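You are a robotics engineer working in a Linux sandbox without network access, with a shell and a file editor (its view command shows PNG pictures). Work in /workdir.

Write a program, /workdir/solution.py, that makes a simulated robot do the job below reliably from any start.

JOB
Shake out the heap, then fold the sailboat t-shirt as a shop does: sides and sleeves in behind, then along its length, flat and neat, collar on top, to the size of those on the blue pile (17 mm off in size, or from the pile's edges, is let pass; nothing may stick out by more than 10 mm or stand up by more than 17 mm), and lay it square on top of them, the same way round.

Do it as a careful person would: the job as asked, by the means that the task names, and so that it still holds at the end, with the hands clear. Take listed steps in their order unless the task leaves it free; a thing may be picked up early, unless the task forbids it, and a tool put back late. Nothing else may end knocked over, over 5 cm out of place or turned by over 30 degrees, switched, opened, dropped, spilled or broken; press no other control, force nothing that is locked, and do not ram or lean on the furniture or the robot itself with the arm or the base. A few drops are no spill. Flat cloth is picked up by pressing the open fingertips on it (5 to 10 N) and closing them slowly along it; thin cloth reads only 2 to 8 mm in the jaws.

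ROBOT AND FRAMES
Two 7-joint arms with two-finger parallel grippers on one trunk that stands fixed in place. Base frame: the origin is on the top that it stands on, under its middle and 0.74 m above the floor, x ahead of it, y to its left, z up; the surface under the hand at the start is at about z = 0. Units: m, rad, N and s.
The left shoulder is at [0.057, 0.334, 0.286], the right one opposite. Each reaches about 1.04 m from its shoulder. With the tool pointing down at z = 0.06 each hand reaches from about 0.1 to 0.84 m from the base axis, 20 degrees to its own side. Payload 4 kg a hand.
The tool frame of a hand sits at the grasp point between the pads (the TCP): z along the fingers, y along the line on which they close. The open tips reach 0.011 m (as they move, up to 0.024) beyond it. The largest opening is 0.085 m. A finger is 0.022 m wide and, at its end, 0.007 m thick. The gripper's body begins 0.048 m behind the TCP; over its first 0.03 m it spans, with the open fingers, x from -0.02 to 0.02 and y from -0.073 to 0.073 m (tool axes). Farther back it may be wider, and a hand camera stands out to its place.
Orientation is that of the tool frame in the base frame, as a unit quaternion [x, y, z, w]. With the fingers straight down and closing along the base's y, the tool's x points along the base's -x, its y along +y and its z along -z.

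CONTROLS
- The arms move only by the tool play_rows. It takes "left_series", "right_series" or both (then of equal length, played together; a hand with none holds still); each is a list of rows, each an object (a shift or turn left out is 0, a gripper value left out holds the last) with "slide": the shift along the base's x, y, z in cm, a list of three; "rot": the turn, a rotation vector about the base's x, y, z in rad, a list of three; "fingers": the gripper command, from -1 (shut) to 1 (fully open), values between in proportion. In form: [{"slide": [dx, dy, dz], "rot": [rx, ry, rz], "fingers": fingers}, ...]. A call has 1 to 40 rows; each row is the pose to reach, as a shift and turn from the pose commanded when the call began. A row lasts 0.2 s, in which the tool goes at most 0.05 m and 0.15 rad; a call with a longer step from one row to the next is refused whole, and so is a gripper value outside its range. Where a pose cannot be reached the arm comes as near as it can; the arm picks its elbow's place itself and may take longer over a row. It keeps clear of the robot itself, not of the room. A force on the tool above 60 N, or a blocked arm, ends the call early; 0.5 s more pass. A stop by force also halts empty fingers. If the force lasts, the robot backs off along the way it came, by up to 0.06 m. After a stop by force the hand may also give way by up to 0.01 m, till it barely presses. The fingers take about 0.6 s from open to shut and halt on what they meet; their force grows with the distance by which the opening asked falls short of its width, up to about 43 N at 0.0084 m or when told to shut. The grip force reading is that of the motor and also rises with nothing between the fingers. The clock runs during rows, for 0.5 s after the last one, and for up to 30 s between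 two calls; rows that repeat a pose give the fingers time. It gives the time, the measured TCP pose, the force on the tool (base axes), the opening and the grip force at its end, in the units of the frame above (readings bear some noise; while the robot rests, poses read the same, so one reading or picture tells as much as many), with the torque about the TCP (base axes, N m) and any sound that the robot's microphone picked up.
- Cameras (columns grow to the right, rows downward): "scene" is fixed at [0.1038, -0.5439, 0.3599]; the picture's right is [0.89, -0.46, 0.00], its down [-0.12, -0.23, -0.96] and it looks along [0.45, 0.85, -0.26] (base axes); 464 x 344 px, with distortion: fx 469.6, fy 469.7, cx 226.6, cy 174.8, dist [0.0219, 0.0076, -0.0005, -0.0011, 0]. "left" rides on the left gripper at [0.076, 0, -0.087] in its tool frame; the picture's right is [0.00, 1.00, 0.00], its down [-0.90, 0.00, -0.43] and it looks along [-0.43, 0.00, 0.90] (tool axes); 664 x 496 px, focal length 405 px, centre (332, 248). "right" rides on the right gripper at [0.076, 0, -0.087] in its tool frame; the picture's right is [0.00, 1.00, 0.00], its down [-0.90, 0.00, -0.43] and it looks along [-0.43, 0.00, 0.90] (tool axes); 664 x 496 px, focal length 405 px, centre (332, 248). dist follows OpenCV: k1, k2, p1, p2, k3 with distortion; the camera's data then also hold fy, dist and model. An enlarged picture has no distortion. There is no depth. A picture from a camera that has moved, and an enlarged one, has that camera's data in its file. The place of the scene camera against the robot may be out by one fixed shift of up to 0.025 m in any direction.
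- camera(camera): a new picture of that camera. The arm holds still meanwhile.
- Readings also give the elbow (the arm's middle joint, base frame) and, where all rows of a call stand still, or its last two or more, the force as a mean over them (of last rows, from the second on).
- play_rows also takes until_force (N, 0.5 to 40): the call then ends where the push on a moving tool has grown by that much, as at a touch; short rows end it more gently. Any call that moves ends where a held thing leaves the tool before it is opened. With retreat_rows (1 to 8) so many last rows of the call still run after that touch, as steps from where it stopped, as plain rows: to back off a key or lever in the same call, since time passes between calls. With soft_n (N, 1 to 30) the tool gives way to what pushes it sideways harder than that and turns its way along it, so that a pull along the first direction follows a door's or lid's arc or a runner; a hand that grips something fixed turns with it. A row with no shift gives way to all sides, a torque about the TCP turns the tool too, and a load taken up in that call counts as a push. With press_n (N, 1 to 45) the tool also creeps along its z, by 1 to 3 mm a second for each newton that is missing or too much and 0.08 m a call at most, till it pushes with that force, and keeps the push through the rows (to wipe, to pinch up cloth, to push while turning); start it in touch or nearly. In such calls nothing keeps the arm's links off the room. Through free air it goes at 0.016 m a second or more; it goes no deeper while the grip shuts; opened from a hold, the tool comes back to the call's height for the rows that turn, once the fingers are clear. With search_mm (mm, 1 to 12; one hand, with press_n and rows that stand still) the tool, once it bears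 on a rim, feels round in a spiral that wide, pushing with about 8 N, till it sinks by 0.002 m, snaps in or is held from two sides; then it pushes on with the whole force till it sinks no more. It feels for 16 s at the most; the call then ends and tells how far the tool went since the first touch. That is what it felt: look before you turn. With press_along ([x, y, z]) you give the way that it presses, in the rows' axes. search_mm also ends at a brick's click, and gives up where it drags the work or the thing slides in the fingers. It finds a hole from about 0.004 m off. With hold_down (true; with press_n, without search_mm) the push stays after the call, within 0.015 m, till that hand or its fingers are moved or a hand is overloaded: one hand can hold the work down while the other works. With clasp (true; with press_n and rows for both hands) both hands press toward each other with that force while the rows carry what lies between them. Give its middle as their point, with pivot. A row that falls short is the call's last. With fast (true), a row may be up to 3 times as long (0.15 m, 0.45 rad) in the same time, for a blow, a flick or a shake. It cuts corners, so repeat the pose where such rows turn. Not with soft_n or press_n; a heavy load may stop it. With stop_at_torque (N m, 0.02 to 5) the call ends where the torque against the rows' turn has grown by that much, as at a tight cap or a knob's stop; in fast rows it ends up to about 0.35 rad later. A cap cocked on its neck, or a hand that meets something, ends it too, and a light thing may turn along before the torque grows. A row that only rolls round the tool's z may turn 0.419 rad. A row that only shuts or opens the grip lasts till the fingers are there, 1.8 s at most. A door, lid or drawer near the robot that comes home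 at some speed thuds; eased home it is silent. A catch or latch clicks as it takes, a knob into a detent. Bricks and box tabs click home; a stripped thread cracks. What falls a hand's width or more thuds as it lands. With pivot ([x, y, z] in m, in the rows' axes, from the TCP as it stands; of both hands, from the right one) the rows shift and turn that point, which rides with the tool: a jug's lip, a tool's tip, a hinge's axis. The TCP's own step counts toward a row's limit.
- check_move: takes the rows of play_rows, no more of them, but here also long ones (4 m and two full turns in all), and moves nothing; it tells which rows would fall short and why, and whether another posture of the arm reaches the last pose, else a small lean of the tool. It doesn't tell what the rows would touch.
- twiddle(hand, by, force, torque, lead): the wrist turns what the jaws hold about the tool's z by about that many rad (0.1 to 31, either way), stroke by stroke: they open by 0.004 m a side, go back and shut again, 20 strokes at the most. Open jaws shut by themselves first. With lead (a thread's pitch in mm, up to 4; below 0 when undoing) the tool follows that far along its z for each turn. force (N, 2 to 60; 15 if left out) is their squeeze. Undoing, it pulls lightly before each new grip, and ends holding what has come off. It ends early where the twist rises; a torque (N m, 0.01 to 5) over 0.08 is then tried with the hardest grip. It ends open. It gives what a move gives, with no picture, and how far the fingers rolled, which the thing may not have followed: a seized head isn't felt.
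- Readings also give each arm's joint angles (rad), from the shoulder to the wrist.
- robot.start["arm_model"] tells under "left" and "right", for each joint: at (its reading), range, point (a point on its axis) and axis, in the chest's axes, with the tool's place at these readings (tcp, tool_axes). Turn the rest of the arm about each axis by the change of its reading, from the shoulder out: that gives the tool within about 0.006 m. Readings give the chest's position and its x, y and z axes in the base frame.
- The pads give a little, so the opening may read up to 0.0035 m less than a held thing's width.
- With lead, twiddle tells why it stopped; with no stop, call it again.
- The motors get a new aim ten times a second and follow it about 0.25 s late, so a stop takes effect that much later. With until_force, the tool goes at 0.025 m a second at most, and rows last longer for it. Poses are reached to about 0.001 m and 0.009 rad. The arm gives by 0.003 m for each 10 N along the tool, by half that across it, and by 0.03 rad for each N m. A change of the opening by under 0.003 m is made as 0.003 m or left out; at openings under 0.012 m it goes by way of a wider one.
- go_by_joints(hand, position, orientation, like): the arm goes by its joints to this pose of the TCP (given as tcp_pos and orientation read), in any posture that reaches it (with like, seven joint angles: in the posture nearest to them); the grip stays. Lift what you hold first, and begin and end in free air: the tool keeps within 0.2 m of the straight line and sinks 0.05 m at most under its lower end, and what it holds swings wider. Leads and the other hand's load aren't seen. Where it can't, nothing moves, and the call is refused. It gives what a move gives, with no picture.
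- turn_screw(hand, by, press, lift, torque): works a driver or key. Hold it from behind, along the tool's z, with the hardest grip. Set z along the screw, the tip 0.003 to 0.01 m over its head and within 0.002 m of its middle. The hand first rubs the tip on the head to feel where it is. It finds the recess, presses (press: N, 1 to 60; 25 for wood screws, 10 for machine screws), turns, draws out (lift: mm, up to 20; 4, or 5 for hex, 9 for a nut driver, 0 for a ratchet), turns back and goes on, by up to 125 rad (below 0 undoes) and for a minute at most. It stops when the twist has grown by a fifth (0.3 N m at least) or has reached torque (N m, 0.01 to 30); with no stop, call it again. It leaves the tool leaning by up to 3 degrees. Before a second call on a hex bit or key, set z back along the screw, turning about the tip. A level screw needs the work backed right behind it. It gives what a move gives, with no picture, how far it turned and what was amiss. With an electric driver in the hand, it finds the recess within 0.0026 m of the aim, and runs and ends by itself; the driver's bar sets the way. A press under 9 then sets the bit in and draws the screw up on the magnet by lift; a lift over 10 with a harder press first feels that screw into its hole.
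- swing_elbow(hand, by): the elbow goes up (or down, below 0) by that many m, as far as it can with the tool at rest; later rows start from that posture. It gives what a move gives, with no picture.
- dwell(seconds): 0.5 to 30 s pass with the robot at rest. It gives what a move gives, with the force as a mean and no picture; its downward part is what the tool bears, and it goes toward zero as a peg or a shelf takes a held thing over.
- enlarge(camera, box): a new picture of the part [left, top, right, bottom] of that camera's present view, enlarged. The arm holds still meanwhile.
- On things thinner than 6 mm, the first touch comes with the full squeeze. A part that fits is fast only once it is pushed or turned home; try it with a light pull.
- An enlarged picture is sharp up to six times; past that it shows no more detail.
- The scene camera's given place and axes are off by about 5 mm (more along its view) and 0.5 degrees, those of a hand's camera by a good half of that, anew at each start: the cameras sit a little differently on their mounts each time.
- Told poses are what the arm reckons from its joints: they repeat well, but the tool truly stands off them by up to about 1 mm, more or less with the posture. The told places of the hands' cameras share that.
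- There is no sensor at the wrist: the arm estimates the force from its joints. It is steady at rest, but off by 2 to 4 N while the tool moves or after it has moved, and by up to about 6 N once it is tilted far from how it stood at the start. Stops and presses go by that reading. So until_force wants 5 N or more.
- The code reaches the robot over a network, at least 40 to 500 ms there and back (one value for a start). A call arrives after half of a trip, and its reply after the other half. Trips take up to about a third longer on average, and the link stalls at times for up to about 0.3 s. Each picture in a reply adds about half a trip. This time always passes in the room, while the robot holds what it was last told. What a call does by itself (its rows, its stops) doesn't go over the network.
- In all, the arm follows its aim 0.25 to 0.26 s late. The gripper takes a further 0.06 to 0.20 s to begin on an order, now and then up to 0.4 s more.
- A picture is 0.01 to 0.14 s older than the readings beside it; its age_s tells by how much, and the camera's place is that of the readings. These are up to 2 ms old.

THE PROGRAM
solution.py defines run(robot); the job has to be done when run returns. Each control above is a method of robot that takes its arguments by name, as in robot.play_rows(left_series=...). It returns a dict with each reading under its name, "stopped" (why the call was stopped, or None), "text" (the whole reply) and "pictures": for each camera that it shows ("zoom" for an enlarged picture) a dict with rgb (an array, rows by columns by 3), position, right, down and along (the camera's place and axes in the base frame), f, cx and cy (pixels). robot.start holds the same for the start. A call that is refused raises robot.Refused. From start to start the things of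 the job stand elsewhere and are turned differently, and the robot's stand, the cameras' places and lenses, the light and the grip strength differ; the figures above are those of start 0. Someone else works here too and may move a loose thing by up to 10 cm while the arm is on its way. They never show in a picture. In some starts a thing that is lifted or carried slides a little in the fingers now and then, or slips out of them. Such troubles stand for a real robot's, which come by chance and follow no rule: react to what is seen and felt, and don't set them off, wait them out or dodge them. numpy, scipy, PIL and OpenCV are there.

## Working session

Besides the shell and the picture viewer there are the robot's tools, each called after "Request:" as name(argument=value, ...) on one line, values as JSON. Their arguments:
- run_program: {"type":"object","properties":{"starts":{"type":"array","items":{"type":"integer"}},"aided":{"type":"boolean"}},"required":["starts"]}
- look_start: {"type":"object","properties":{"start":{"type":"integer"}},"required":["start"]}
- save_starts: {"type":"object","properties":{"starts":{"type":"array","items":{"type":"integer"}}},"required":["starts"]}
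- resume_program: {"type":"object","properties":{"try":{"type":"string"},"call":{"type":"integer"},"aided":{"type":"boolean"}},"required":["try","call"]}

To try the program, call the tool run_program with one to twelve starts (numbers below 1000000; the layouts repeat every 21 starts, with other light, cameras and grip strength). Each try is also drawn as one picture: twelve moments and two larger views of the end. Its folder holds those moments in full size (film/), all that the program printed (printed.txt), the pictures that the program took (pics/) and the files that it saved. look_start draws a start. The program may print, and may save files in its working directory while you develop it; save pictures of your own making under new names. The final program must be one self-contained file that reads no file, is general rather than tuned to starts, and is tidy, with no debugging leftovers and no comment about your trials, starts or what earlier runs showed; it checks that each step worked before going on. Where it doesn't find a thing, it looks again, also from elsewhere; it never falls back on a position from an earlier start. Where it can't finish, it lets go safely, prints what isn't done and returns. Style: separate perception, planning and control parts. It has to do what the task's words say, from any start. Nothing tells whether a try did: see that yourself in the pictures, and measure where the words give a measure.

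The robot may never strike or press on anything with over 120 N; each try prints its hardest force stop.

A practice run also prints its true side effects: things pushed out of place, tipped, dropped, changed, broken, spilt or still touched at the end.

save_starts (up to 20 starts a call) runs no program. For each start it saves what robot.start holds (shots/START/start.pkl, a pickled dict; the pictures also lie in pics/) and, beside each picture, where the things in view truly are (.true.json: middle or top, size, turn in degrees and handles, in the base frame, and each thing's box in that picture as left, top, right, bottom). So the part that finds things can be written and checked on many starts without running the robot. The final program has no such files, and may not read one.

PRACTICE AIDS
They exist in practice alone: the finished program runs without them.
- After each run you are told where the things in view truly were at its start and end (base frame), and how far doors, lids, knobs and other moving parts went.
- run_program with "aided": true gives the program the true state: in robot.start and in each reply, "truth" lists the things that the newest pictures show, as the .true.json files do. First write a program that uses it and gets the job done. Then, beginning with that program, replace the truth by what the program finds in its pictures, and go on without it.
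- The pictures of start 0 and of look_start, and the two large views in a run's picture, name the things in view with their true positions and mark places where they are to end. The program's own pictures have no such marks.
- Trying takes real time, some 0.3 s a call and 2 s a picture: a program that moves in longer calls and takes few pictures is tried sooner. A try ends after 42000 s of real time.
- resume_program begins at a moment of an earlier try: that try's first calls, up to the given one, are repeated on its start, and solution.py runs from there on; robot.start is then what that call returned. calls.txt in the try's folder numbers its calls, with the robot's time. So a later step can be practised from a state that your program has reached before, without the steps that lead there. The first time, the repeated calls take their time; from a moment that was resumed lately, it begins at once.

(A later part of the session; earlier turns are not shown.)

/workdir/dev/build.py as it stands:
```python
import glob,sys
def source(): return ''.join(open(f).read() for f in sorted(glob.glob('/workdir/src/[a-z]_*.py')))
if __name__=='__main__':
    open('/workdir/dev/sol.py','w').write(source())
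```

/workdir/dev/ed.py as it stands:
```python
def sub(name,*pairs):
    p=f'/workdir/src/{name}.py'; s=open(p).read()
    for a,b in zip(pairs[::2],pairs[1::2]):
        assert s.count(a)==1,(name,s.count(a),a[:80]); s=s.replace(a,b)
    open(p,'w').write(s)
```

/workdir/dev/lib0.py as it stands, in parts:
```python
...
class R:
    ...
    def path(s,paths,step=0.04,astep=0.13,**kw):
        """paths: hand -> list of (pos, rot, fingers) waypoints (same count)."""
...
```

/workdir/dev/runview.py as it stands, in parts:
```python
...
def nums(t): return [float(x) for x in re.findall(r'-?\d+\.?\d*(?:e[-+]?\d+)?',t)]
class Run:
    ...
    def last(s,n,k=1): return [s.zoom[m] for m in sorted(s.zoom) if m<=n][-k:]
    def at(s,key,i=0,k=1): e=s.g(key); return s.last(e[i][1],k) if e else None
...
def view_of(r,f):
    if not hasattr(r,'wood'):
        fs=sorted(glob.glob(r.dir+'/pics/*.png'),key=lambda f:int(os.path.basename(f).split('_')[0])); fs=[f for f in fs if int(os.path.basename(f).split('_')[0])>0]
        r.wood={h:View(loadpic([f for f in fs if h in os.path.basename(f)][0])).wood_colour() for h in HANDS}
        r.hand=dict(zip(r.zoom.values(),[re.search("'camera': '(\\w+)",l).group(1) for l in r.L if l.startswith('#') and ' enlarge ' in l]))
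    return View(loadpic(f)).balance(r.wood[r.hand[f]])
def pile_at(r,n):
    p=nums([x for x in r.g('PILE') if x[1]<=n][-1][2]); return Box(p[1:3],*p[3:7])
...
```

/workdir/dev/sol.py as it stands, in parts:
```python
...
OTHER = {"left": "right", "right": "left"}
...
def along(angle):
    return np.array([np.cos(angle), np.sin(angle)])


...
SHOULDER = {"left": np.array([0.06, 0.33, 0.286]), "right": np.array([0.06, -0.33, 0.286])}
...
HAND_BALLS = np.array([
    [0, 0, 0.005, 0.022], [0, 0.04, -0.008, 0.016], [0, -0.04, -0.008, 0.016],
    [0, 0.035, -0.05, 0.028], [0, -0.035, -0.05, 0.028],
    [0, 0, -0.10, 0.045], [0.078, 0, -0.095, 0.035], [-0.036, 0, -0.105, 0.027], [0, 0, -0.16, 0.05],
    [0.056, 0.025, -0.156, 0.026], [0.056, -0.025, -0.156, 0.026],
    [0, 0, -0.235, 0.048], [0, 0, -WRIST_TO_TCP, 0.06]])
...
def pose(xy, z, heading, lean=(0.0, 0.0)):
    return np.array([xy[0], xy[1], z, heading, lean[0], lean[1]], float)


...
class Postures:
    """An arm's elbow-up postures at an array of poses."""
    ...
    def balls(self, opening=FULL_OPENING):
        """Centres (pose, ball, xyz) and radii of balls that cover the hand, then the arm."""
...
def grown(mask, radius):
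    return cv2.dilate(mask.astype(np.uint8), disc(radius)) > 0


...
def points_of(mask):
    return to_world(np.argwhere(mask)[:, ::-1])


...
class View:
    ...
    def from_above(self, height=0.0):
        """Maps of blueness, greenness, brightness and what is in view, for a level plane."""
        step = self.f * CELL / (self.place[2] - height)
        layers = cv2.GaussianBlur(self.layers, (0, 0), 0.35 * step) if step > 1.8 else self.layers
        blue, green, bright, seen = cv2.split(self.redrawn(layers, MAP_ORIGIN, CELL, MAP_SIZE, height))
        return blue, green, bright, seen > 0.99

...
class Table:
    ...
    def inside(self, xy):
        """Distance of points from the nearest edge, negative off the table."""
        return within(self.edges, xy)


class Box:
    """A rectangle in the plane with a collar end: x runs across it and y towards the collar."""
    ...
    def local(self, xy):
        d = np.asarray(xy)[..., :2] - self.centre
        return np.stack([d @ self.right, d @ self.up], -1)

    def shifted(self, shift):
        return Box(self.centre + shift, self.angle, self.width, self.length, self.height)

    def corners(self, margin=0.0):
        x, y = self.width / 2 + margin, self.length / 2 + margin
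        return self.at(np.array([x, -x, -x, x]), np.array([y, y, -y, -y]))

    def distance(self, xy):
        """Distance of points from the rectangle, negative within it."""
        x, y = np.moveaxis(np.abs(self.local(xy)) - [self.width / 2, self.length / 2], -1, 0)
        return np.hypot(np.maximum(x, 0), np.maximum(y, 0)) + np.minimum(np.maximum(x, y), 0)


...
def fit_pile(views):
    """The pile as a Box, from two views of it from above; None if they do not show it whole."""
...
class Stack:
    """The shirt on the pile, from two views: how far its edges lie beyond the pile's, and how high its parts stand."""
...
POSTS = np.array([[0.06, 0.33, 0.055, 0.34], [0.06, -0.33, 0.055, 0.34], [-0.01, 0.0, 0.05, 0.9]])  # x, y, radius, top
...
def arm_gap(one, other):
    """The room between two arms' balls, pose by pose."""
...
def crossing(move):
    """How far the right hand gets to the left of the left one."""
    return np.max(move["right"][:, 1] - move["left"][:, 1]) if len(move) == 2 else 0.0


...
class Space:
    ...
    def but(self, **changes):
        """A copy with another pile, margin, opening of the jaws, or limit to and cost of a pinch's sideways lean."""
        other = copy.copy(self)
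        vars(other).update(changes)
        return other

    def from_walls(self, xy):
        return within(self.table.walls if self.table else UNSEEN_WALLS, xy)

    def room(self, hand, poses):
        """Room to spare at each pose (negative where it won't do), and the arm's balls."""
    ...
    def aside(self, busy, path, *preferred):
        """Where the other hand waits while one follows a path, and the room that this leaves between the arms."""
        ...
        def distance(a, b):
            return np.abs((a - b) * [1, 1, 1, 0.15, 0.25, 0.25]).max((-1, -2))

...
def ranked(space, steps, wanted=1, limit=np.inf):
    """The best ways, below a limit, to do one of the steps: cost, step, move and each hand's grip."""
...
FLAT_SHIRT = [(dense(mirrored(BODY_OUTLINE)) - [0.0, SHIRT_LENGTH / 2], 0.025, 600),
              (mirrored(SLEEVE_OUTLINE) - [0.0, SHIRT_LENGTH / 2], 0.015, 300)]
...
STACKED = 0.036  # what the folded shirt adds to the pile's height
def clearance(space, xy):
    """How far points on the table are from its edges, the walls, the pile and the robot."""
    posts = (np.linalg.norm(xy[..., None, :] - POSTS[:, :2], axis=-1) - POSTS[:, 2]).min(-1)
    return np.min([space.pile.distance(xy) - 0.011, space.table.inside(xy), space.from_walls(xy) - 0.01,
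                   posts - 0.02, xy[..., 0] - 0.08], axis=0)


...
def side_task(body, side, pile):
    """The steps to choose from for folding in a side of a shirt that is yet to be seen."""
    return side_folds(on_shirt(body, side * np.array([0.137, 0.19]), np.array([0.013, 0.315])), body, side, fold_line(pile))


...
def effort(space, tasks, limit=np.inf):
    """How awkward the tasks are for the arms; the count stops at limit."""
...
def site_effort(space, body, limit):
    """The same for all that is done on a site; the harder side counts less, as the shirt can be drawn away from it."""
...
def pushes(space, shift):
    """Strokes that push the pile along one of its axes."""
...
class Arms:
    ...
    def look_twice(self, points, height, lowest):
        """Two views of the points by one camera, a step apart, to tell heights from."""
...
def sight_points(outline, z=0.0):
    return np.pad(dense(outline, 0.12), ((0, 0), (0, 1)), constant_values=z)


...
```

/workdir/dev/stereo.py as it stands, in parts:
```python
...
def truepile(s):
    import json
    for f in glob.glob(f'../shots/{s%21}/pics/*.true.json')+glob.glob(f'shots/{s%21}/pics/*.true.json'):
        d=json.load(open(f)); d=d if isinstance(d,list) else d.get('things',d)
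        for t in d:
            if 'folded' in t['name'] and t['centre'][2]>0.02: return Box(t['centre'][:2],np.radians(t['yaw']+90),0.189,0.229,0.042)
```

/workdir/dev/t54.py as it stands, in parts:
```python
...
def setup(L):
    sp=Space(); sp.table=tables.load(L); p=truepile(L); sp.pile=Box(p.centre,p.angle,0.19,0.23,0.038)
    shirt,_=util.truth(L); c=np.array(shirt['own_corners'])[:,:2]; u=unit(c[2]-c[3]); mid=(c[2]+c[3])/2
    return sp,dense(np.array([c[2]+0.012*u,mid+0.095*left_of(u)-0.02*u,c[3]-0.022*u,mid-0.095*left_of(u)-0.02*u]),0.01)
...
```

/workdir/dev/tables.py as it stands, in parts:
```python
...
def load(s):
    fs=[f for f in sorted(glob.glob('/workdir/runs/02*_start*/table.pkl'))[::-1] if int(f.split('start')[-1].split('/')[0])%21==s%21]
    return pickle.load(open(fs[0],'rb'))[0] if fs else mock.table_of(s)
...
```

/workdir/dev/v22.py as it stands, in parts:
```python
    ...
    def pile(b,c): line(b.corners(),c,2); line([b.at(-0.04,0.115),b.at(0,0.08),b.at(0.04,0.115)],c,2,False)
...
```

```bash
cd /workdir/dev; cat > e8.py <<'E'
from ed import sub
sub('b_perception',
'''def relief(views, places):
    """The surface's height at places, from where the weave matches in two views; NaN where it does not."""
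    origin, cell, heights = places.min(0) - 0.01, 0.001, np.arange(0.0, 0.11, 0.001)
''','''def likeness(views, places, heights):
    """For each height and place, how well the weave or grain in two views would match if the surface were there."""
    origin, cell = places.min(0) - 0.01, 0.001
''',
'''    best, found = np.max(matches, axis=0), heights[np.argmax(matches, axis=0)]
''','''    return np.array(matches)


def levelled(views, table):
    """Two views by one camera, with its height put right so that they show the table at zero."""
    wood = table.mask.copy()
    for view in views:
        blue, _, bright, seen = view.from_above()
        wood &= seen & (np.abs(blue) < 0.2) & (np.abs(bright) < 0.5)
    places, heights = points_of(~grown(~wood, 0.016)), np.arange(-0.012, 0.0125, 0.001)
    if len(places) > 300:
        level = heights[likeness(views, places, heights).mean(1).argmax()]
        for view in views:
            view.place[2] -= level
    return views


def relief(views, places):
    """The surface's height at places, from where the weave matches in two views; NaN where it does not."""
    heights = np.arange(0.0, 0.11, 0.001)
    matches = likeness(views, places, heights)
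    best, found = matches.max(0), heights[matches.argmax(0)]
''')
sub('f_job',
'''            views = self.arms.look_twice(sight_points(outline, 0.03), 0.38 + 0.03 * attempt, self.lowest)
''','''            views = self.look_twice(outline, 0.03, 0.38 + 0.03 * attempt)
''',
'''        return Stack(self.arms.look_twice(sight_points(pile.corners(0.04), pile.height), 0.36, self.lowest), self.table, pile)
''','''        return Stack(self.look_twice(pile.corners(0.04), pile.height, 0.36), self.table, pile)
''',
'''    def find_pile(self, views=()):''','''    def look_twice(self, outline, z, height):
        return levelled(self.arms.look_twice(sight_points(outline, z), height, self.lowest), self.table)

    def find_pile(self, views=()):''')
E
python e8.py; python build.py; cat > t58.py <<'E'
import sys,tables,util
from runview import *
out=[];st=[]
for d in sorted(sum((glob.glob(f'/workdir/runs/{b}_start*') for b in sys.argv[1:]),[])):
    try: r=Run(os.path.basename(d))
    except Exception: continue
    T=pickle.load(open(d+'/table.pkl','rb'))[0] if (pickle:=__import__('pickle')) and os.path.exists(d+'/table.pkl') else tables.load(r.start)
    tp=truepile(r.start)
    e=r.g('PILE')[0]; p=nums(e[2]); old=Box(p[1:3],*p[3:7]); vs=[view_of(r,f) for f in r.last(e[1],2)]; new=fit_pile(levelled(vs,T))
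    out.append([[*tp.local(b.centre),b.width,b.length,b.height] for b in(old,new)])
    if r.g('STACK'):
        vs=[view_of(r,f) for f in r.at('STACK',0,2)]; z=vs[0].place[2]; a=Stack(vs,T,pile_at(r,r.g('STACK')[0][1])).top; levelled(vs,T); st.append((a,a+vs[0].place[2]-z))
o=1000*np.array(out); np.set_printoptions(precision=1,suppress=True)
print(len(o),'\nmean',o.mean(0),'\nstd',o.std(0),'\nmin',o.min(0),'\nmax',o.max(0)); st=1000*np.array(st); print(st.mean(0),st.std(0))
E
./py t58.py 023 024 025 026; cat /tmp/b1.txt
```

```text
48 
mean [[  0.5  -1.7 191.3 230.2  39.4]
 [  0.4  -1.7 191.3 230.2  38.1]] 
std [[2.4 2.  1.  1.1 3.8]
 [2.4 2.  1.  1.1 1.4]] 
min [[ -5.9  -6.3 189.2 227.9  31. ]
 [ -5.8  -6.5 189.2 227.9  35. ]] 
max [[  5.2   3.8 195.1 232.4  48. ]
 [  5.1   4.  195.1 232.4  41. ]]
[67.9 67.9] [5.1 4.1]
L16 cpu 297+48 push [ 0.2  -0.05] 2 cost 72.7 site [ 0.41 -0.17] 30  lay 1.8 -1:18.7(in20 sk0.6 ln0.3|0.0 0.2) slide 0.07 +1:6.7(in0 sk-0.3 ln0.3|-0.0 0.2) len 6.6 stk 2.9
L10 cpu 188+35 push [0.25 0.05] 2 cost 72.5 site [ 0.47 -0.13] 40  lay 2.2 -1:23.4(in0 sk0.0 ln0.0|0.0 0.1) slide 0.07 +1:5.8(in0 sk-0.3 ln0.3|-0.0 0.0) len 3.3 stk 2.1
```

```bash
cd /workdir/dev; cat > t59.py <<'E'
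from t54 import *
import glob
from runview import Run,pile_at
def clear(sp,site): return [round(w*max(0,want-clearance(sp,site.at(*P.T)).min()),1) for P,want,w in FLAT_SHIRT]
def show(sp,site):
    print(' clear',clear(sp,site),'effort %.1f'%site_effort(sp,site,999),[round(effort(sp,[side_task(site,s,sp.pile)]),1) for s in(1,-1)],'pile',sp.pile.centre.round(3),'site',site.centre.round(2),round(np.degrees(site.angle)))
    for s in(1,-1):
        c,st,mv,gr=ranked(sp,list(side_task(site,s,sp.pile)))[0]; m=sp.but(opening=0.036)
        print('  ',s,round(c,1),st.drawback,{h:(1000*m.room(h,p)[0]).round().astype(int).tolist() for h,p in mv.items()},'nopile',{h:int(1000*m.but(pile=None).room(h,p)[0].min()) for h,p in mv.items()},'cross',round(crossing(mv),2),'gap',arm_gap(*(Postures(h,p).balls() for h,p in mv.items())).min().round(3))
L=int(sys.argv[2]); sp,heap=setup(L); home=sp.pile
route,site=pickle.load(open(f'/tmp/site_{sys.argv[1]}_{L}.pkl','rb')); sp.pile=home.shifted(sum(route,np.zeros(2))); print('new'); show(sp,site)
f=[f for f in sorted(glob.glob('/workdir/runs/02[56]_start*/log.txt')) if int(f.split('start')[-1].split('/')[0])%21==L][-1]
r=Run(f.split('/')[-2]); p=pile_at(r,r.g('SITE')[0][1]); sp.pile=Box(p.centre,p.angle,0.19,0.23,0.038); print('old',home.local(p.centre).round(2)); show(sp,r.site)
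E
./py t59.py b 10; ./py t59.py b 16; ./py v22.py b 10 16
```

```text
new
 clear [0, np.float64(17.1)] effort 55.2 [np.float64(39.1), np.float64(26.4)] pile [0.333 0.141] site [ 0.47 -0.13] 40
   1 36.5 32.0 {'left': [8, 35, 33, 71, 83, 49, 35, 56], 'right': [20, 16, 15, 25, 38, 43, 43, 32]} nopile {'left': 7, 'right': 14} cross -0.19 gap 0.064
   -1 23.7 0.0 {'left': [-8, 27, 61, 81, 32, 43, 12, 70], 'right': [18, 43, 39, 28, 38, 48, 49, 39]} nopile {'left': 11, 'right': 18} cross -0.16 gap 0.113
old [0.3 0. ]
 clear [0, np.float64(2.5)] effort 33.2 [np.float64(11.3), np.float64(6.3)] pile [0.333 0.21 ] site [ 0.4  -0.12] 20
   1 10.7 7.0 {'left': [19, 38, 45, 80, 73, 53, 35, 55], 'right': [11, 51, 12, 29, 43, 53, 15, 26]} nopile {'left': 18, 'right': 11} cross -0.06 gap 0.017
   -1 3.8 1.5 {'left': [12, 54, 66, 74, 69, 24, 40, 34], 'right': [17, 44, 36, 28, 12, 49, 53, 38]} nopile {'left': 23, 'right': 12} cross -0.07 gap 0.042
new
 clear [np.float64(0.4), np.float64(14.7)] effort 57.3 [np.float64(29.1), np.float64(25.3)] pile [0.364 0.18 ] site [ 0.41 -0.17] 30
   1 26.5 19.0 {'left': [6, 20, 26, 73, 80, 49, 30, 51], 'right': [20, 40, 22, 11, 40, 43, 41, 12]} nopile {'left': 6, 'right': 11} cross -0.13 gap 0.039
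   -1 22.7 15.0 {'left': [2, 27, 50, 75, 52, 54, 31, 26], 'right': [20, 40, 46, 46, 14, 29, 33, 41]} nopile {'left': 25, 'right': 14} cross -0.15 gap 0.094
old [ 0.21 -0.04]
 clear [np.float64(0.4), np.float64(13.7)] effort 55.8 [np.float64(29.1), np.float64(23.0)] pile [0.353 0.179] site [ 0.41 -0.17] 30
   1 26.5 19.0 {'left': [6, 20, 26, 73, 80, 49, 30, 51], 'right': [20, 40, 22, 11, 40, 43, 41, 12]} nopile {'left': 6, 'right': 11} cross -0.13 gap 0.039
   -1 20.4 15.0 {'left': [6, 28, 50, 75, 52, 54, 31, 26], 'right': [20, 40, 46, 46, 14, 29, 33, 41]} nopile {'left': 25, 'right': 14} cross -0.15 gap 0.094
```

View /workdir/view/a.png

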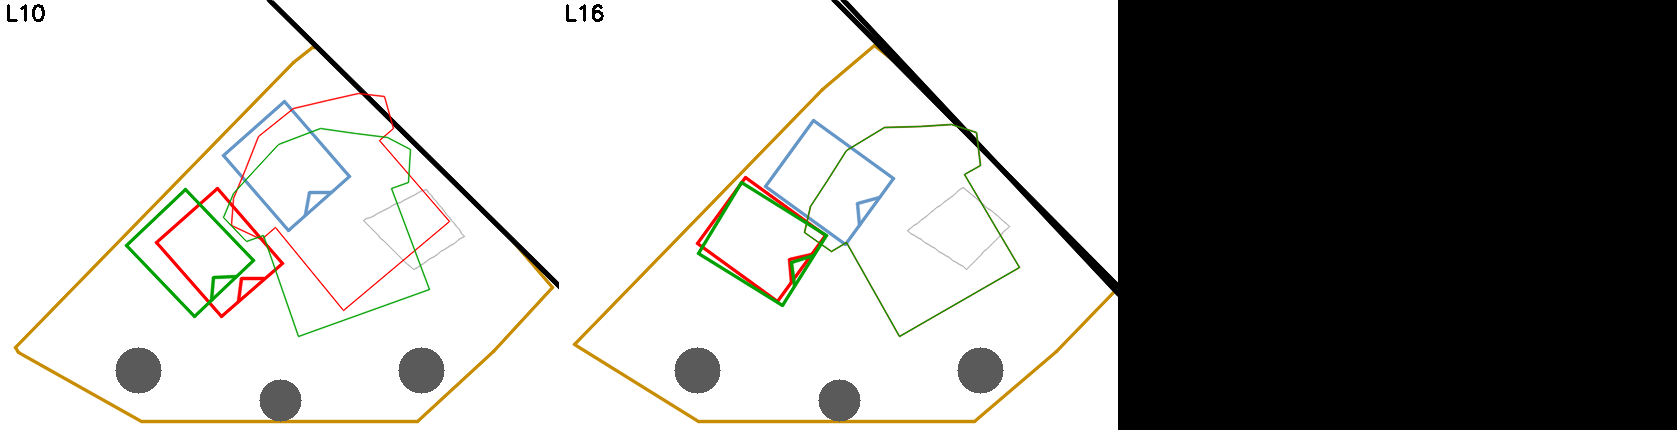

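```bash
cd /workdir/dev; cat > t60.py <<'E'
from t54 import *
def why(sp,hand,P):
    arm=Postures(hand,P); c,r=arm.balls(); n=len(HAND_BALLS); span=np.linalg.norm(arm.wrist-SHOULDER[hand],axis=1)
    posts=min((np.maximum(np.hypot(c[:,:n,0]-x,c[:,:n,1]-y)-q,c[:,:n,2]-t)-r[:n]).min() for x,y,q,t in POSTS)
    return 'span %.2f-%.2f pitch %.2f flex %.2f-%.2f slack %.3f posts %.3f edge %.3f pile %.3f'%(span.min(),span.max(),arm.pitch.min(),arm.flex.min(),arm.flex.max(),arm.slack.min(),posts,sp.table.inside(c[:,:n]).min()+0.08,sp.room(hand,P[:2])[0].min())
for L,shifts in((10,[(0.25,0),(0.3,0)]),(16,[(0.2,0),(0.25,0),(0.3,0),(0.25,-0.05)]),(20,[(0.2,0),(0.25,0)]),(5,[(0.1,0),(0.15,0),(0.15,-0.05),(0.2,-0.05)])):
    sp,heap=setup(L); home=sp.pile
    for a,b in shifts:
        moved=home.shifted(a*home.right+b*home.up); moved.height+=STACKED; s2=sp.but(pile=moved)
        c,mv=pushes(s2,-a*home.right)[0]; h,P=list(mv.items())[0]
        print(L,a,b,'inside %.3f post %.3f'%(sp.table.inside(moved.corners()).min(),(moved.distance(POSTS[:,:2])-POSTS[:,2]).min()),'out %.1f back %.1f'%(pushes(sp,a*home.right)[0][0],c),h,'lean %.2f'%np.linalg.norm(P[0,4:]),why(s2,h,P))
E
./py t60.py
```

```text
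10 0.25 0 inside 0.014 post 0.173 out 4.2 back 24.5 right lean 0.15 span 0.57-0.69 pitch 0.77 flex 0.86-1.48 slack 0.035 posts 0.077 edge 0.165 pile 0.012
10 0.3 0 inside 0.010 post 0.123 out 4.2 back 20.3 right lean 0.00 span 0.57-0.69 pitch 0.75 flex 0.83-1.40 slack 0.034 posts 0.077 edge 0.162 pile 0.010
16 0.2 0 inside 0.063 post 0.174 out 0.4 back 5.4 right lean 0.00 span 0.54-0.60 pitch 0.69 flex 0.77-1.12 slack 0.059 posts 0.083 edge 0.217 pile 0.010
16 0.25 0 inside 0.070 post 0.134 out 0.4 back 60.8 right lean 0.00 span 0.54-0.61 pitch 0.69 flex 0.77-1.16 slack 0.059 posts 0.033 edge 0.217 pile 0.010
16 0.3 0 inside 0.078 post 0.084 out 0.4 back 118.8 right lean 0.15 span 0.54-0.66 pitch 0.70 flex 0.77-1.36 slack 0.060 posts -0.064 edge 0.218 pile -0.064
16 0.25 -0.05 inside 0.021 post 0.134 out 0.4 back 55.4 right lean 0.00 span 0.59-0.66 pitch 0.80 flex 0.89-1.29 slack 0.066 posts 0.046 edge 0.168 pile 0.010
20 0.2 0 inside 0.097 post 0.037 out 0.0 back 6.3 right lean 0.00 span 0.43-0.52 pitch 0.47 flex 0.50-0.96 slack 0.037 posts 0.055 edge 0.209 pile 0.010
20 0.25 0 inside 0.081 post 0.032 out 0.0 back 5.7 right lean 0.50 span 0.46-0.64 pitch 0.62 flex 0.82-1.56 slack 0.052 posts 0.004 edge 0.069 pile 0.004
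5 0.1 0 inside 0.103 post 0.003 out 0.0 back 3.1 right lean 0.30 span 0.42-0.53 pitch 0.50 flex 0.67-1.20 slack 0.040 posts 0.035 edge 0.183 pile 0.030
5 0.15 0 inside 0.070 post -0.008 out 0.0 back 5.2 right lean 0.15 span 0.39-0.54 pitch 0.43 flex 0.50-1.10 slack 0.033 posts 0.034 edge 0.179 pile 0.012
5 0.15 -0.05 inside 0.109 post 0.042 out 0.0 back 20.4 right lean 0.00 span 0.41-0.54 pitch 0.45 flex 0.45-0.98 slack 0.035 posts 0.048 edge 0.222 pile 0.010
5 0.2 -0.05 inside 0.077 post 0.042 out 0.0 back 72.8 right lean 0.15 span 0.43-0.60 pitch 0.50 flex 0.59-1.25 slack 0.040 posts -0.037 edge 0.185 pile -0.037
```

```bash
cd /workdir/dev; cat > t61.py <<'E'
from t54 import *
for L,shifts in((10,[(0.25,0),(0.3,0)]),(16,[(0.2,0),(0.25,0),(0.25,-0.05)]),(20,[(0.2,0),(0.25,0)]),(5,[(0.15,-0.05)])):
    sp,heap=setup(L); home=sp.pile
    for a,b in shifts:
        moved=home.shifted(a*home.right+b*home.up); moved.height+=STACKED; s2=sp.but(pile=moved)
        c,mv=pushes(s2,-a*home.right)[0]; h,P=list(mv.items())[0]; park,g=s2.aside(h,P)
        A,ra=Postures(h,P).balls(); B,rb=Postures(OTHER[h],park).balls(); D=np.linalg.norm(A[:,:,None]-B[0],axis=-1)-ra[:,None]-rb; i=np.unravel_index(D.argmin(),D.shape)
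        more=np.array([pose(SHOULDER['left'][:2]+r*along(q),z,q+t) for z in(0.17,0.34) for q in(0.6,0.9,1.2,1.5,1.8) for r in(0.3,0.34,0.41) for t in(0,1.57,-1.57,2.6,-2.6)]); room=s2.room('left',more)[0]; ok=more[room>0.01]
        p2,g2=s2.aside(h,P,*ok)
        print(L,a,b,'back %.1f gap %.3f'%(c,g),'park',park[:4].round(2),'balls',[int(k) for k in i],'| more',len(ok),p2[:4].round(2),'%.3f'%g2)
E
./py t61.py
```

```text
10 0.25 0 back 24.5 gap 0.022 park [ 0.46  0.25  0.34 -0.2 ] balls [5, 12, 3] | more 0 [ 0.46  0.25  0.34 -0.2 ] 0.022
10 0.3 0 back 20.3 gap 0.025 park [ 0.46  0.25  0.34 -0.2 ] balls [2, 12, 1] | more 0 [ 0.46  0.25  0.34 -0.2 ] 0.025
16 0.2 0 back 5.4 gap 0.047 park [ 0.46  0.25  0.34 -0.2 ] balls [0, 12, 18] | more 0 [ 0.46  0.25  0.34 -0.2 ] 0.047
16 0.25 0 back 60.8 gap 0.001 park [ 0.39  0.26  0.17 -0.2 ] balls [0, 12, 18] | more 0 [ 0.39  0.26  0.17 -0.2 ] 0.001
16 0.25 -0.05 back 55.4 gap 0.004 park [ 0.46  0.25  0.34 -0.2 ] balls [0, 12, 18] | more 0 [ 0.46  0.25  0.34 -0.2 ] 0.004
20 0.2 0 back 6.3 gap 0.035 park [ 0.37  0.18  0.17 -0.45] balls [0, 12, 18] | more 0 [ 0.37  0.18  0.17 -0.45] 0.035
20 0.25 0 back 5.7 gap 0.042 park [ 0.43  0.15  0.17 -0.45] balls [2, 12, 19] | more 0 [ 0.43  0.15  0.17 -0.45] 0.042
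5 0.15 -0.05 back 20.4 gap 0.025 park [ 0.37  0.18  0.17 -0.45] balls [0, 12, 18] | more 0 [ 0.37  0.18  0.17 -0.45] 0.025
```

```bash
cd /workdir; for f in runs/02[0-6]_start*/log.txt; do s=${f#*start}; s=${s%/*}; L=$((s%21)); case $L in 10|16|20|5|4|15) echo "L$L ${f:5:3} $s $(grep -E '^(ROOM|FOUND|Not|Back|ENOUGH)' $f | cut -c1-60 | tr '\n' ';' | sed -E 's/heap [0-9]+ [0-9]+//; s/ +/ /g')";; esac; done | sort
```

```text
L10 020 346 ROOM 1 [-0.033 -0.005] ;FOUND 241 [-0.004 -0.01 ] 0.025;
L10 021 367 ROOM 2 [0.244 0.035] ;FOUND 294 [0.01 0.039] 0.077;FOUND 304 [0.001 0.024] 0.06;
L10 022 409 ROOM 1 [-0.034 -0.006] ;FOUND 361 [-0.003 -0.017] -0.026;
L10 025 514 ROOM 1 [0.302 0.001] ;Not done: no free way for the arms was found; the pile was n;
L15 026 519 ROOM 2 [ 0.053 -0.095] ;FOUND 217 [ 0.064 -0.006] -0.017;FOUND 226 [ 0.023 -0.014] 0.044;FOUND 235 [ 0.018 -0.018] 0.037;FOUND 244 [ 0.018 -0.018] 0.037;
L16 020 352 ROOM 1 [-0.089 -0.006] ;FOUND 248 [-0.007 -0.013] 0.008;
L16 021 373 ROOM 2 [ 0.197 -0.054] ;Not done: the shirt is not folded to the size of the pile.;
L16 026 520 ROOM 2 [ 0.205 -0.045] ;FOUND 283 [ 0.205 -0.004] 0.069;FOUND 295 [ 0.013 -0.016] 0.056;
L20 020 356 Backing off: a move fell short.;ROOM 2 [ 0.197 -0.001] ;FOUND 284 [ 0.009 -0.003] 0.071;Not done: the shirt is on the pile, but it is not the size o;
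L20 021 377 ROOM 1 [0.202 0.008] ;Not done: the shirt would not lie flat.;
L20 022 419 ROOM 1 [ 0.199 -0.001] ;FOUND 296 [-0. -0.009] 0.111;
L20 026 524 ROOM 1 [ 0.2 -0.002] ;FOUND 271 [ 0.003 -0. ] 0.063;Not done: the shirt is on the pile, but it is not the size o;
L4 020 340 ROOM 2 [-0.138 -0.049] ;FOUND 257 [-0.129 -0.006] -0.024;FOUND 267 [ 0.005 -0.009] -0.039;
L4 025 508 ROOM 0 [0. 0.] ;ENOUGH;
L5 020 341 ROOM 2 [ 0.097 -0.06 ] ;Not done: the shirt is not folded to the size of the pile.;
L5 021 362 ROOM 2 [ 0.093 -0.059] ;FOUND 326 [-0.009 -0.019] 0.986;Not done: the shirt is on the pile, but it is not the size o;
L5 021 383 ROOM 2 [ 0.1 -0.062] ;FOUND 312 [ 0.021 -0.045] 0.145;FOUND 328 [ 0.031 -0.008] 0.0;FOUND 339 [ 0.02 -0.011] 0.088;Not done: the shirt is on the pile, but it is not the size o;
L5 022 404 ROOM 2 [ 0.091 -0.058] ;FOUND 360 [ 0.002 -0.022] 0.028;
L5 025 509 ROOM 2 [ 0.095 -0.063] ;ENOUGH;
```

```bash
cd /workdir; ls; wc -l src/*.py dev/sol.py; cat solution.py; ls tries 2>/dev/null | tail -3; grep -n "def detours" -A55 src/*.py | cut -d- -f3- | head -90
```

```text
dev
keep
pics
runs
shots
solution.py
src
src_v1
src_v10
src_v11
src_v12
src_v2
src_v3
src_v4
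src_v5
src_v6
src_v7
src_v8
src_v9
start0
view
   157 src/a_base.py
   472 src/b_perception.py
   296 src/c_space.py
   469 src/d_plan.py
   330 src/e_control.py
   377 src/f_job.py
  2101 dev/sol.py
  4202 total
import sys,traceback; sys.path[:0]=['/workdir/dev']
import exp12
def run(robot):
    try: exp12.run(robot)
    except Exception: print(traceback.format_exc(),flush=True)
src/d_plan.py:402:def detours(space, heap):
    """Routes of one or two pushes that take the pile aside, past the heap, and later bring it back: cost and shifts."""
    home, steps = space.pile, np.arange(-6, 7) * 0.05
    legs = {}

    def leg_cost(start, shift):
        pile, moved, way = home.shifted(start), home.shifted(start + shift), unit(shift)
        overhang = max(0.0, -space.table.inside(moved.corners()).min())
        if (overhang > 0.05 or space.from_walls(moved.corners()).min() < 0.03 or moved.distance(heap).min() < 0.01
                or (moved.distance(POSTS[:, :2]) - POSTS[:, 2]).min() < 0.025):
            return np.inf
        on_heap = pile.shifted(-0.05 * way).distance(heap).min() < 0
        moved.height += STACKED
        return (2 + 10 * np.linalg.norm(shift) + 100 * overhang + 4 * on_heap
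                + pushes(space.but(pile=pile), shift)[0][0] + pushes(space.but(pile=moved), -shift)[0][0])

    for first, second in ((home.right, home.up), (home.up, home.right)):
        for a in steps[steps != 0]:
            cost = leg_cost(LEVEL, a * first)
            for b in steps if cost < 25 else ():
                route = [a * first, b * second] if b else [a * first]
                key = tuple(np.round(sum(route), 3))
                total = cost + (leg_cost(*route) if b else 0.0)
                if total < legs.get(key, (30,))[0]:
                    legs[key] = total, route
    return list(legs.values())


def choose_route(space, heap):
    """The pushes that make room by taking the pile aside; none if there is room enough."""
    least, route = choose_site(space)[0], []
    for cost, shifts in sorted(detours(space, heap), key=lambda detour: detour[0]) if least > ROOMY else ():
        total, site = choose_site(space.but(pile=space.pile.shifted(sum(shifts))), least - cost, 20, 3)
        if site:
            least, route = cost + total, shifts
    return route


def end_grips(space, mask, ends, ground=0.0):
    """Grips just inside two ends or corners of the cloth; first the slimmer one."""
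    cloth = points_of(mask)
    ends = sorted(ends, key=lambda end: np.sum(np.linalg.norm(cloth - end, axis=1) < 0.05))
    across, lifts = left_of(unit(ends[1] - ends[0])), []
    for skews in SKEWS:
        grips = [Grip(spot_near(mask, end, 0.018), rotated(across, skew), ground=ground) for end, skew in zip(ends, skews)]
        paths = [np.array([grip.pose, raised(grip.pose, 0.08)]) for grip in grips]
        lifts.append(Step(grips, paths, SHAKE_OPENING, 0.0, shake=1, drawback=2 * np.abs(skews).sum()))
    return ranked(space, lifts)[0][1].grips


def shake_outs(space, grips, site, half, drop):
    """Ways to shake the shirt out and lay it down, so that its trailing edge can then be taken to the site."""
    shapes = [(dense(mirrored(np.array([[0.18, 0.03 - drop], [0.17, -0.08], [0.22, -0.04], [0.22, 0.02]]))), 0.025, 500)]
    now = bearing(grips[0].place - grips[1].place) - np.pi / 2
    for turn in np.radians(np.arange(-150, 151, 15)):
        way = along(now + turn)
```

```bash
cd /workdir/dev; cat t16.py; cat exp12.py
```

```text
import os,sys,io,contextlib,traceback,mock,importlib,sol,tables,time,numpy as np
from sol import *
exp=importlib.import_module(sys.argv[1])
def clipx(P,lo,hi): return np.c_[P[:,0].clip(lo,hi),P[:,1]]
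SH=mirrored(np.array([[0.161,0],[0.158,0.25],[0.2,0.25],[0.232,0.32],[0.19,0.365],[0.125,0.398],[0.052,0.437]]))
JOB=[None]; init=Job.__init__
def spy(s,r): JOB[0]=s; init(s,r)
Job.__init__=spy
keep=sol.shaken_lie
def cso(step):
    o=keep(step); JOB[0].area=Box(o.outline.mean(0),bearing(o.way),0,0); m.polys=[(JOB[0].area.at(*np.array([[0.155,-0.12],[0.16,0.02],[0.21,0.1],[0.05,0.16],[-0.05,0.16],[-0.21,0.1],[-0.16,0.02],[-0.155,-0.12]]).T),(65,110,150),0.004)]; return o
sol.shaken_lie=cso
pp=Job.push_pile
def push_pile(job,goal):
    old=job.space.pile.centre; pp(job,goal); d=job.space.pile.centre-old; m.pile=dict(m.pile,centre=[*(np.array(m.pile['centre'][:2])+d),0.031])
    if len(m.polys[0])>2 and m.polys[0][2]>0.05: m.polys=[(p[0]+d,*p[1:]) for p in m.polys]
Job.push_pile=push_pile
sol.relief=lambda views,places:np.full(len(places),0.039 if len(places)>0 else 0)
sol.easier_side=lambda *a:-1; sol.slide_distance=lambda *a:0.0
def hook():
    n=[0]
    def h(s,w0):
        if any(w0[h]<0.001 and s.w[h]>0.01 for h in HANDS):
            job=JOB[0]; i=min(n[0],5); n[0]+=1
            strip=clipx(SH,-0.092,0.092); pk=np.c_[strip[:,0],strip[:,1].clip(0,0.224)-0.02]
            put=lambda P:on_shirt(job.site,*P.T)
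            P=[SH,put(SH),put(clipx(SH,-0.09,1)),put(strip),put(pk),job.space.pile.corners()+float(os.environ.get("OFF",0))*np.array([0.7,0.7])][i]
            s.polys=[(P,(65,110,150),0.054 if i==5 else 0.004)]+([(job.space.pile.corners(-0.06) if i==5 else put(np.array([[.03,.05],[.03,.1],[-.03,.1],[-.03,.05]])),(200,60,60),0.055 if i==5 else 0.016)] if i>=4 else [])
    return h
s=int(sys.argv[2]); m=mock.Mock(s%21,tables.load(s%21),True); m.hook=hook()
c=np.array(m.shirt['own_corners'])[:,:2]; u=unit(c[2]-c[3]); mid=(c[2]+c[3])/2
m.polys=[(np.array([c[2]+0.012*u,mid+0.09*left_of(u)-0.02*u,c[3]-0.022*u,mid-0.09*left_of(u)-0.02*u]),(65,110,150))]
buf=io.StringIO(); t=time.time()
try:
    with contextlib.redirect_stdout(buf): exp.run(m,s)
except Exception: print(traceback.format_exc()[-700:])
L=buf.getvalue().split('\n')
print(s,'t',round(m.t),'worst',round(m.worst,3),'cpu',round(time.time()-t,1),*[l[:90] for l in L if l.startswith(('ROOM','SITE','Not','The','Start'))],'db',*[l.split()[2] for l in L if l.startswith('PLAN')],'mock',buf.getvalue().count('MOCK'),flush=True)
open(f'/tmp/mock{s}.txt','w').write(buf.getvalue())
from xp import *
import sol
class X(Job):
    def see(s,*a,**k):
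        o=Job.see(s,*a,**k); c=o[0]; print('SEEN',s.r.n,c.whole,round(c.area,4),c.face_up); return o
    def find_pile(s,*a):
        Job.find_pile(s,*a); p=s.space.pile
        print('PILE',s.r.n,p.centre,round(p.angle,3),*np.round([p.width,p.length,p.height],4))
        if not os.path.exists('table.pkl') and s.mock is None: pickle.dump((s.table,s.arms.wood),open('table.pkl','wb'))
    def approach(s,steps):
        o=Job.approach(s,steps); st,move,grips,_=o
        print('PLAN',s.r.n,round(st.drawback,1),{h:(p[0],p[-2],round(np.abs(p[:,4:]).max(),2)) for h,p in move.items()}); return o
    def has_moved(s,grips):
        o=Job.has_moved(s,grips)
        if o: print('MOVED')
        return o
    def perform(s,steps):
        o=Job.perform(s,steps); print('DID',bool(o),s.r.n,time.strftime('%X')); return o
    def open_out(s,lie):
        print('OPEN',lie.way,lie.ground); return Job.open_out(s,lie)
    def spread(s,o):
        print('SITE',s.site.centre,s.site.angle); b=Job.spread(s,o); print('BODY',s.site.local(b.centre),wrap(b.angle-s.site.angle),b.width,b.length); s.body=b; return b
    def slide(s,b,side):
        o=Job.slide(s,b,side); print('SLID',side,b.local(o.centre),round(o.angle-b.angle,3),s.cloth.reaches(o,side,np.linspace(-0.19,0.15,7))); s.body=o; return o
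    def fold_sides(s,b):
        o=Job.fold_sides(s,b); b=s.body; print('STRIP',b.local(o.centre),wrap(o.angle-b.angle),o.width,o.length,[s.cloth.reaches(b,q,np.linspace(-0.19,0.15,7)) for q in(1,-1)]); return o
    def fold_length(s,st):
        try: return Job.fold_length(s,st)
        finally:
            o=fit_box(s.cloth.mask,st.angle); print('PACKET',st.local(o.centre),wrap(o.angle-st.angle),o.width,o.length)
    def make_room(s,heap):
        t=time.time(); Job.make_room(s,heap); print('ROOM',len(s.way_back),s.home.local(s.space.pile.centre),'heap',len(heap),round(time.time()-t))
    def push_pile(s,goal):
        print('PUSH',s.r.n,s.home.local(s.space.pile.centre),s.home.local(goal)); Job.push_pile(s,goal)
    def find_stack(s):
        Job.find_stack(s); print('FOUND',s.r.n,s.home.local(s.space.pile.centre),round(wrap(s.space.pile.angle-s.home.angle),3))
    def nudge(s,st):
        print('NUDGE',s.r.n,st.offset,round(st.skew,3)); Job.nudge(s,st)
    def pat_down(s,p,t):
        print('PAT',s.r.n,len(p)); Job.pat_down(s,p,t)
    def inspect(s):
        o=Job.inspect(s); print('STACK',s.r.n,o.overhang,round(o.top,3),round(o.rise.max(),3),o.faults(0.017)); s.r.camera(camera='scene'); return o
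def spy(name,show):
    f=getattr(sol,name)
    def g(*a): o=f(*a); show(o,*a); return o
    setattr(sol,name,g)
def run(robot,mock=None):
    if mock is None: sys.stdout=open('log.txt','w',buffering=1)
    n=mock if mock is not None else int(os.getcwd().split('start')[-1])
    import variants; v=variants.V.get(n,{}); print('V',n,v,time.strftime('%X'))
    r=logger.Logged(robot); r._shirt={}
    for k,x in v.items():
        if k.isupper(): assert hasattr(sol,k); setattr(sol,k,x)
    X.r=r; X.v=v; X.mock=mock; sol.Job=X
    spy('lies_flat',lambda o,c,b:print('FLAT',o,round(b.width,3),round(b.length,3),np.array([c.edge(b.at(x,0.0),b.up)-b.length/2 for x in(-0.11,0.11)]),[c.reaches(b,q,(0.0,0.06,0.12)) for q in(1,-1)]))
    spy('tucks',lambda o,c,tip,e,out:print('TUCK',tip,e))
    spy('second_fold_line',lambda o,*a:print('LINE',o))
    spy('slide_distance',lambda o,*a:print('SLIDE',o))
    spy('side_edge',lambda o,c,b,side,h:print('EDGE',side,round(o[0],3),round(o[2],3),c.reaches(b,side,np.linspace(-0.19,0.15,7))))
    hold=Arms.pinch
    grip=lambda a,hs:' '.join(f"{a.jaws(h)*1000:.1f}/{a.reply[h+'_gripper_force']:.0f}" for h in hs)
    def pinch(a,g,*o): ok=hold(a,g,*o); print('JAWS',grip(a,g)); return ok
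    Arms.pinch=pinch
    rel=Arms.release
    def release(a,*x): print('HELD',grip(a,HANDS)); rel(a,*x)
    Arms.release=release
    variants.patch(sol,X,v)
    try: sol.run(r)
    except variants.Enough: print('ENOUGH')
    print('done',time.strftime('%X'))
```

```bash
cd /workdir/dev; cat t54.py | head -40; grep -n "def levelled" -B1 -A22 ../src/b_perception.py; grep -n "def look_twice" -A14 ../src/f_job.py; (timeout 500 ./py t16.py exp12 511 > /tmp/m1.txt 2>&1 &) ; OFF=0.013 timeout 500 ./py t16.py exp12 506; sleep 5; cat /tmp/m1.txt
```

```text
import sys,time,pickle,os,tables,util,numpy as np
import sol
from sol import *
from runview import truepile
def setup(L):
    sp=Space(); sp.table=tables.load(L); p=truepile(L); sp.pile=Box(p.centre,p.angle,0.19,0.23,0.038)
    shirt,_=util.truth(L); c=np.array(shirt['own_corners'])[:,:2]; u=unit(c[2]-c[3]); mid=(c[2]+c[3])/2
    return sp,dense(np.array([c[2]+0.012*u,mid+0.095*left_of(u)-0.02*u,c[3]-0.022*u,mid-0.095*left_of(u)-0.02*u]),0.01)
def describe(sp,site):
    t=''
    lay=hem_lay([on_shirt(site,side*0.153,0.008) for side in(1,-1)],-site.up,site); lay.paths=[p[lay.shake:] for p in lay.paths]
    t+=' lay %.1f'%ranked(sp,[lay])[0][0]
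    def fold(body,side,x):
        c,st,mv,gr=ranked(sp,list(side_folds(on_shirt(body,side*np.array([0.137,x]),np.array([0.013,0.315])),body,side,fold_line(sp.pile))))[0]
        h=max(gr,key=lambda h:body.local(gr[h].place)[1]); o=OTHER[h]
        return ' %+d:%.1f(in%.0f sk%.1f ln%.1f|%.1f %.1f)'%(side,c,1000*(x-abs(body.local(gr[h].place)[0])),np.arcsin(gr[h].outward@body.up),np.linalg.norm(mv[h][0,4:]),np.arcsin(gr[o].outward@body.up),np.linalg.norm(mv[o][0,4:]))
    side=easier_side(sp,site); t+=fold(site,side,0.18); d=slide_distance(sp,site,side); there=site.shifted(side*d*site.right); t+=f' slide {d}'+fold(there,-side,0.18)
    t+=' len %.1f stk %.1f'%tuple(ranked(sp,list(s))[0][0] for s in last_tasks(there,sp.pile))
    return t
if __name__=='__main__':
  for L in map(int,sys.argv[2:]):
    t=time.process_time(); sp,heap=setup(L); home=sp.pile
    route=choose_route(sp,heap); t1=time.process_time()-t; sp.pile=home.shifted(sum(route,np.zeros(2))); c,site=choose_site(sp)
    print(f'L{L} cpu {t1:.0f}+{time.process_time()-t-t1:.0f} push',home.local(sp.pile.centre).round(2),len(route),f'cost {c:.1f} site',site.centre.round(2),round(np.degrees(site.angle)),describe(sp,site),flush=True)
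    pickle.dump((route,site),open(f'/tmp/site_{sys.argv[1]}_{L}.pkl','wb'))
220-
221:def levelled(views, table):
222-    """Two views by one camera, with its height put right so that they show the table at zero."""
223-    wood = table.mask.copy()
224-    for view in views:
225-        blue, _, bright, seen = view.from_above()
226-        wood &= seen & (np.abs(blue) < 0.2) & (np.abs(bright) < 0.5)
227-    places, heights = points_of(~grown(~wood, 0.016)), np.arange(-0.012, 0.0125, 0.001)
228-    if len(places) > 300:
229-        level = heights[likeness(views, places, heights).mean(1).argmax()]
230-        for view in views:
231-            view.place[2] -= level
232-    return views
233-
234-
235-def relief(views, places):
236-    """The surface's height at places, from where the weave matches in two views; NaN where it does not."""
237-    heights = np.arange(0.0, 0.11, 0.001)
238-    matches = likeness(views, places, heights)
239-    best, found = matches.max(0), heights[matches.argmax(0)]
240-    rival = np.where(np.abs(heights[:, None] - found) > 0.008, matches, 0.0).max(0)
241-    return np.where((best > 0.6) & (best > rival + 0.12), found, np.nan)
242-
243-
54:    def look_twice(self, outline, z, height):
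55-        return levelled(self.arms.look_twice(sight_points(outline, z), height, self.lowest), self.table)
56-
57-    def find_pile(self, views=()):
58-        """Measures the pile from above: where the views show it, else where it was, else wherever it is found."""
59-        for attempt in range(4):
60-            top = max((pile_top(view, 0.03)[0] for view in views), key=area_of, default=None)
61-            if top is None:
62-                outline = self.space.pile.corners(0.04)
63-            elif area_of(top) > 0.008:
64-                outline = square_round(outline_of(top), 0.045 + 0.02 * attempt)
65-            else:
66-                views = self.survey()
67-                continue
68-            views = self.look_twice(outline, 0.03, 0.38 + 0.03 * attempt)
506 t 313 worst 0.0 cpu 194.3 ROOM 1 [-0.   -0.15] heap 275 158 SITE [ 0.41 -0.1 ] 1.3962634015954636 The shirt lies folded on the pile. db 5.3 0.0 0.0 0.0 0.0 0 mock 0
511 t 206 worst -0.006 cpu 66.7 ROOM 0 [0. 0.] heap 265 41 SITE [ 0.41 -0.11] 0.0 The shirt lies folded on the pile. db 2.4 0.0 0.0 0.0 0.0 2 mock 0
```

```bash
cd /workdir/dev; cat > t61.py <<'E'
import sys,time,numpy as np,sol,t54
from sol import *
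L=int(sys.argv[1]); sp,heap=t54.setup(L); home=sp.pile
for a in (0.2,0.25,0.3):
  for sgn in (1,-1):
    shift=sgn*a*home.right; moved=home.shifted(shift)
    ov=max(0.0,-sp.table.inside(moved.corners()).min())
    print(a*sgn,'ov %.3f wall %.3f heap %.3f post %.3f'%(ov,sp.from_walls(moved.corners()).min(),moved.distance(heap).min(),(moved.distance(POSTS[:,:2])-POSTS[:,2]).min()),end=' ')
    if sgn>0:
        moved.height+=STACKED
        print(pushes(sp,shift)[0][0],pushes(sp.but(pile=moved),-shift)[0][0])
    else: print()
E
timeout 500 ./py t61.py 10
```

```text
0.2 ov 0.000 wall 0.343 heap 0.184 post 0.223 4.2475304231949735 24.484287399320092
-0.2 ov 0.056 wall -0.056 heap 0.108 post 0.429 
0.25 ov 0.000 wall 0.393 heap 0.228 post 0.173 4.2475304231949735 24.484287399320092
-0.25 ov 0.106 wall -0.106 heap 0.121 post 0.450 
0.3 ov 0.000 wall 0.443 heap 0.274 post 0.123 4.2475304231949735 20.326720455173263
-0.3 ov 0.156 wall -0.156 heap 0.133 post 0.475 
```

```bash
cd /workdir/dev; cat > e9.py <<'E'
from ed import sub
sub('d_plan', """            for b in steps if cost < 25 else ():""", """            for b in steps if cost < 25 else (0,):""")
E
head -20 ed.py; python e9.py; python build.py; (timeout 570 ./py t54.py n 10 > /tmp/a10.txt 2>&1 &); timeout 570 ./py t54.py n 5; sleep 1; cat /tmp/a10.txt
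```

```text
def sub(name,*pairs):
    p=f'/workdir/src/{name}.py'; s=open(p).read()
    for a,b in zip(pairs[::2],pairs[1::2]):
        assert s.count(a)==1,(name,s.count(a),a[:80]); s=s.replace(a,b)
    open(p,'w').write(s)
L5 cpu 182+22 push [ 0.1  -0.05] 2 cost 65.1 site [ 0.43 -0.16] 40  lay 1.2 -1:10.1(in0 sk0.0 ln0.3|0.0 0.2) slide 0.04 +1:9.4(in0 sk0.6 ln0.4|-0.0 0.0) len 4.8 stk 5.3
```

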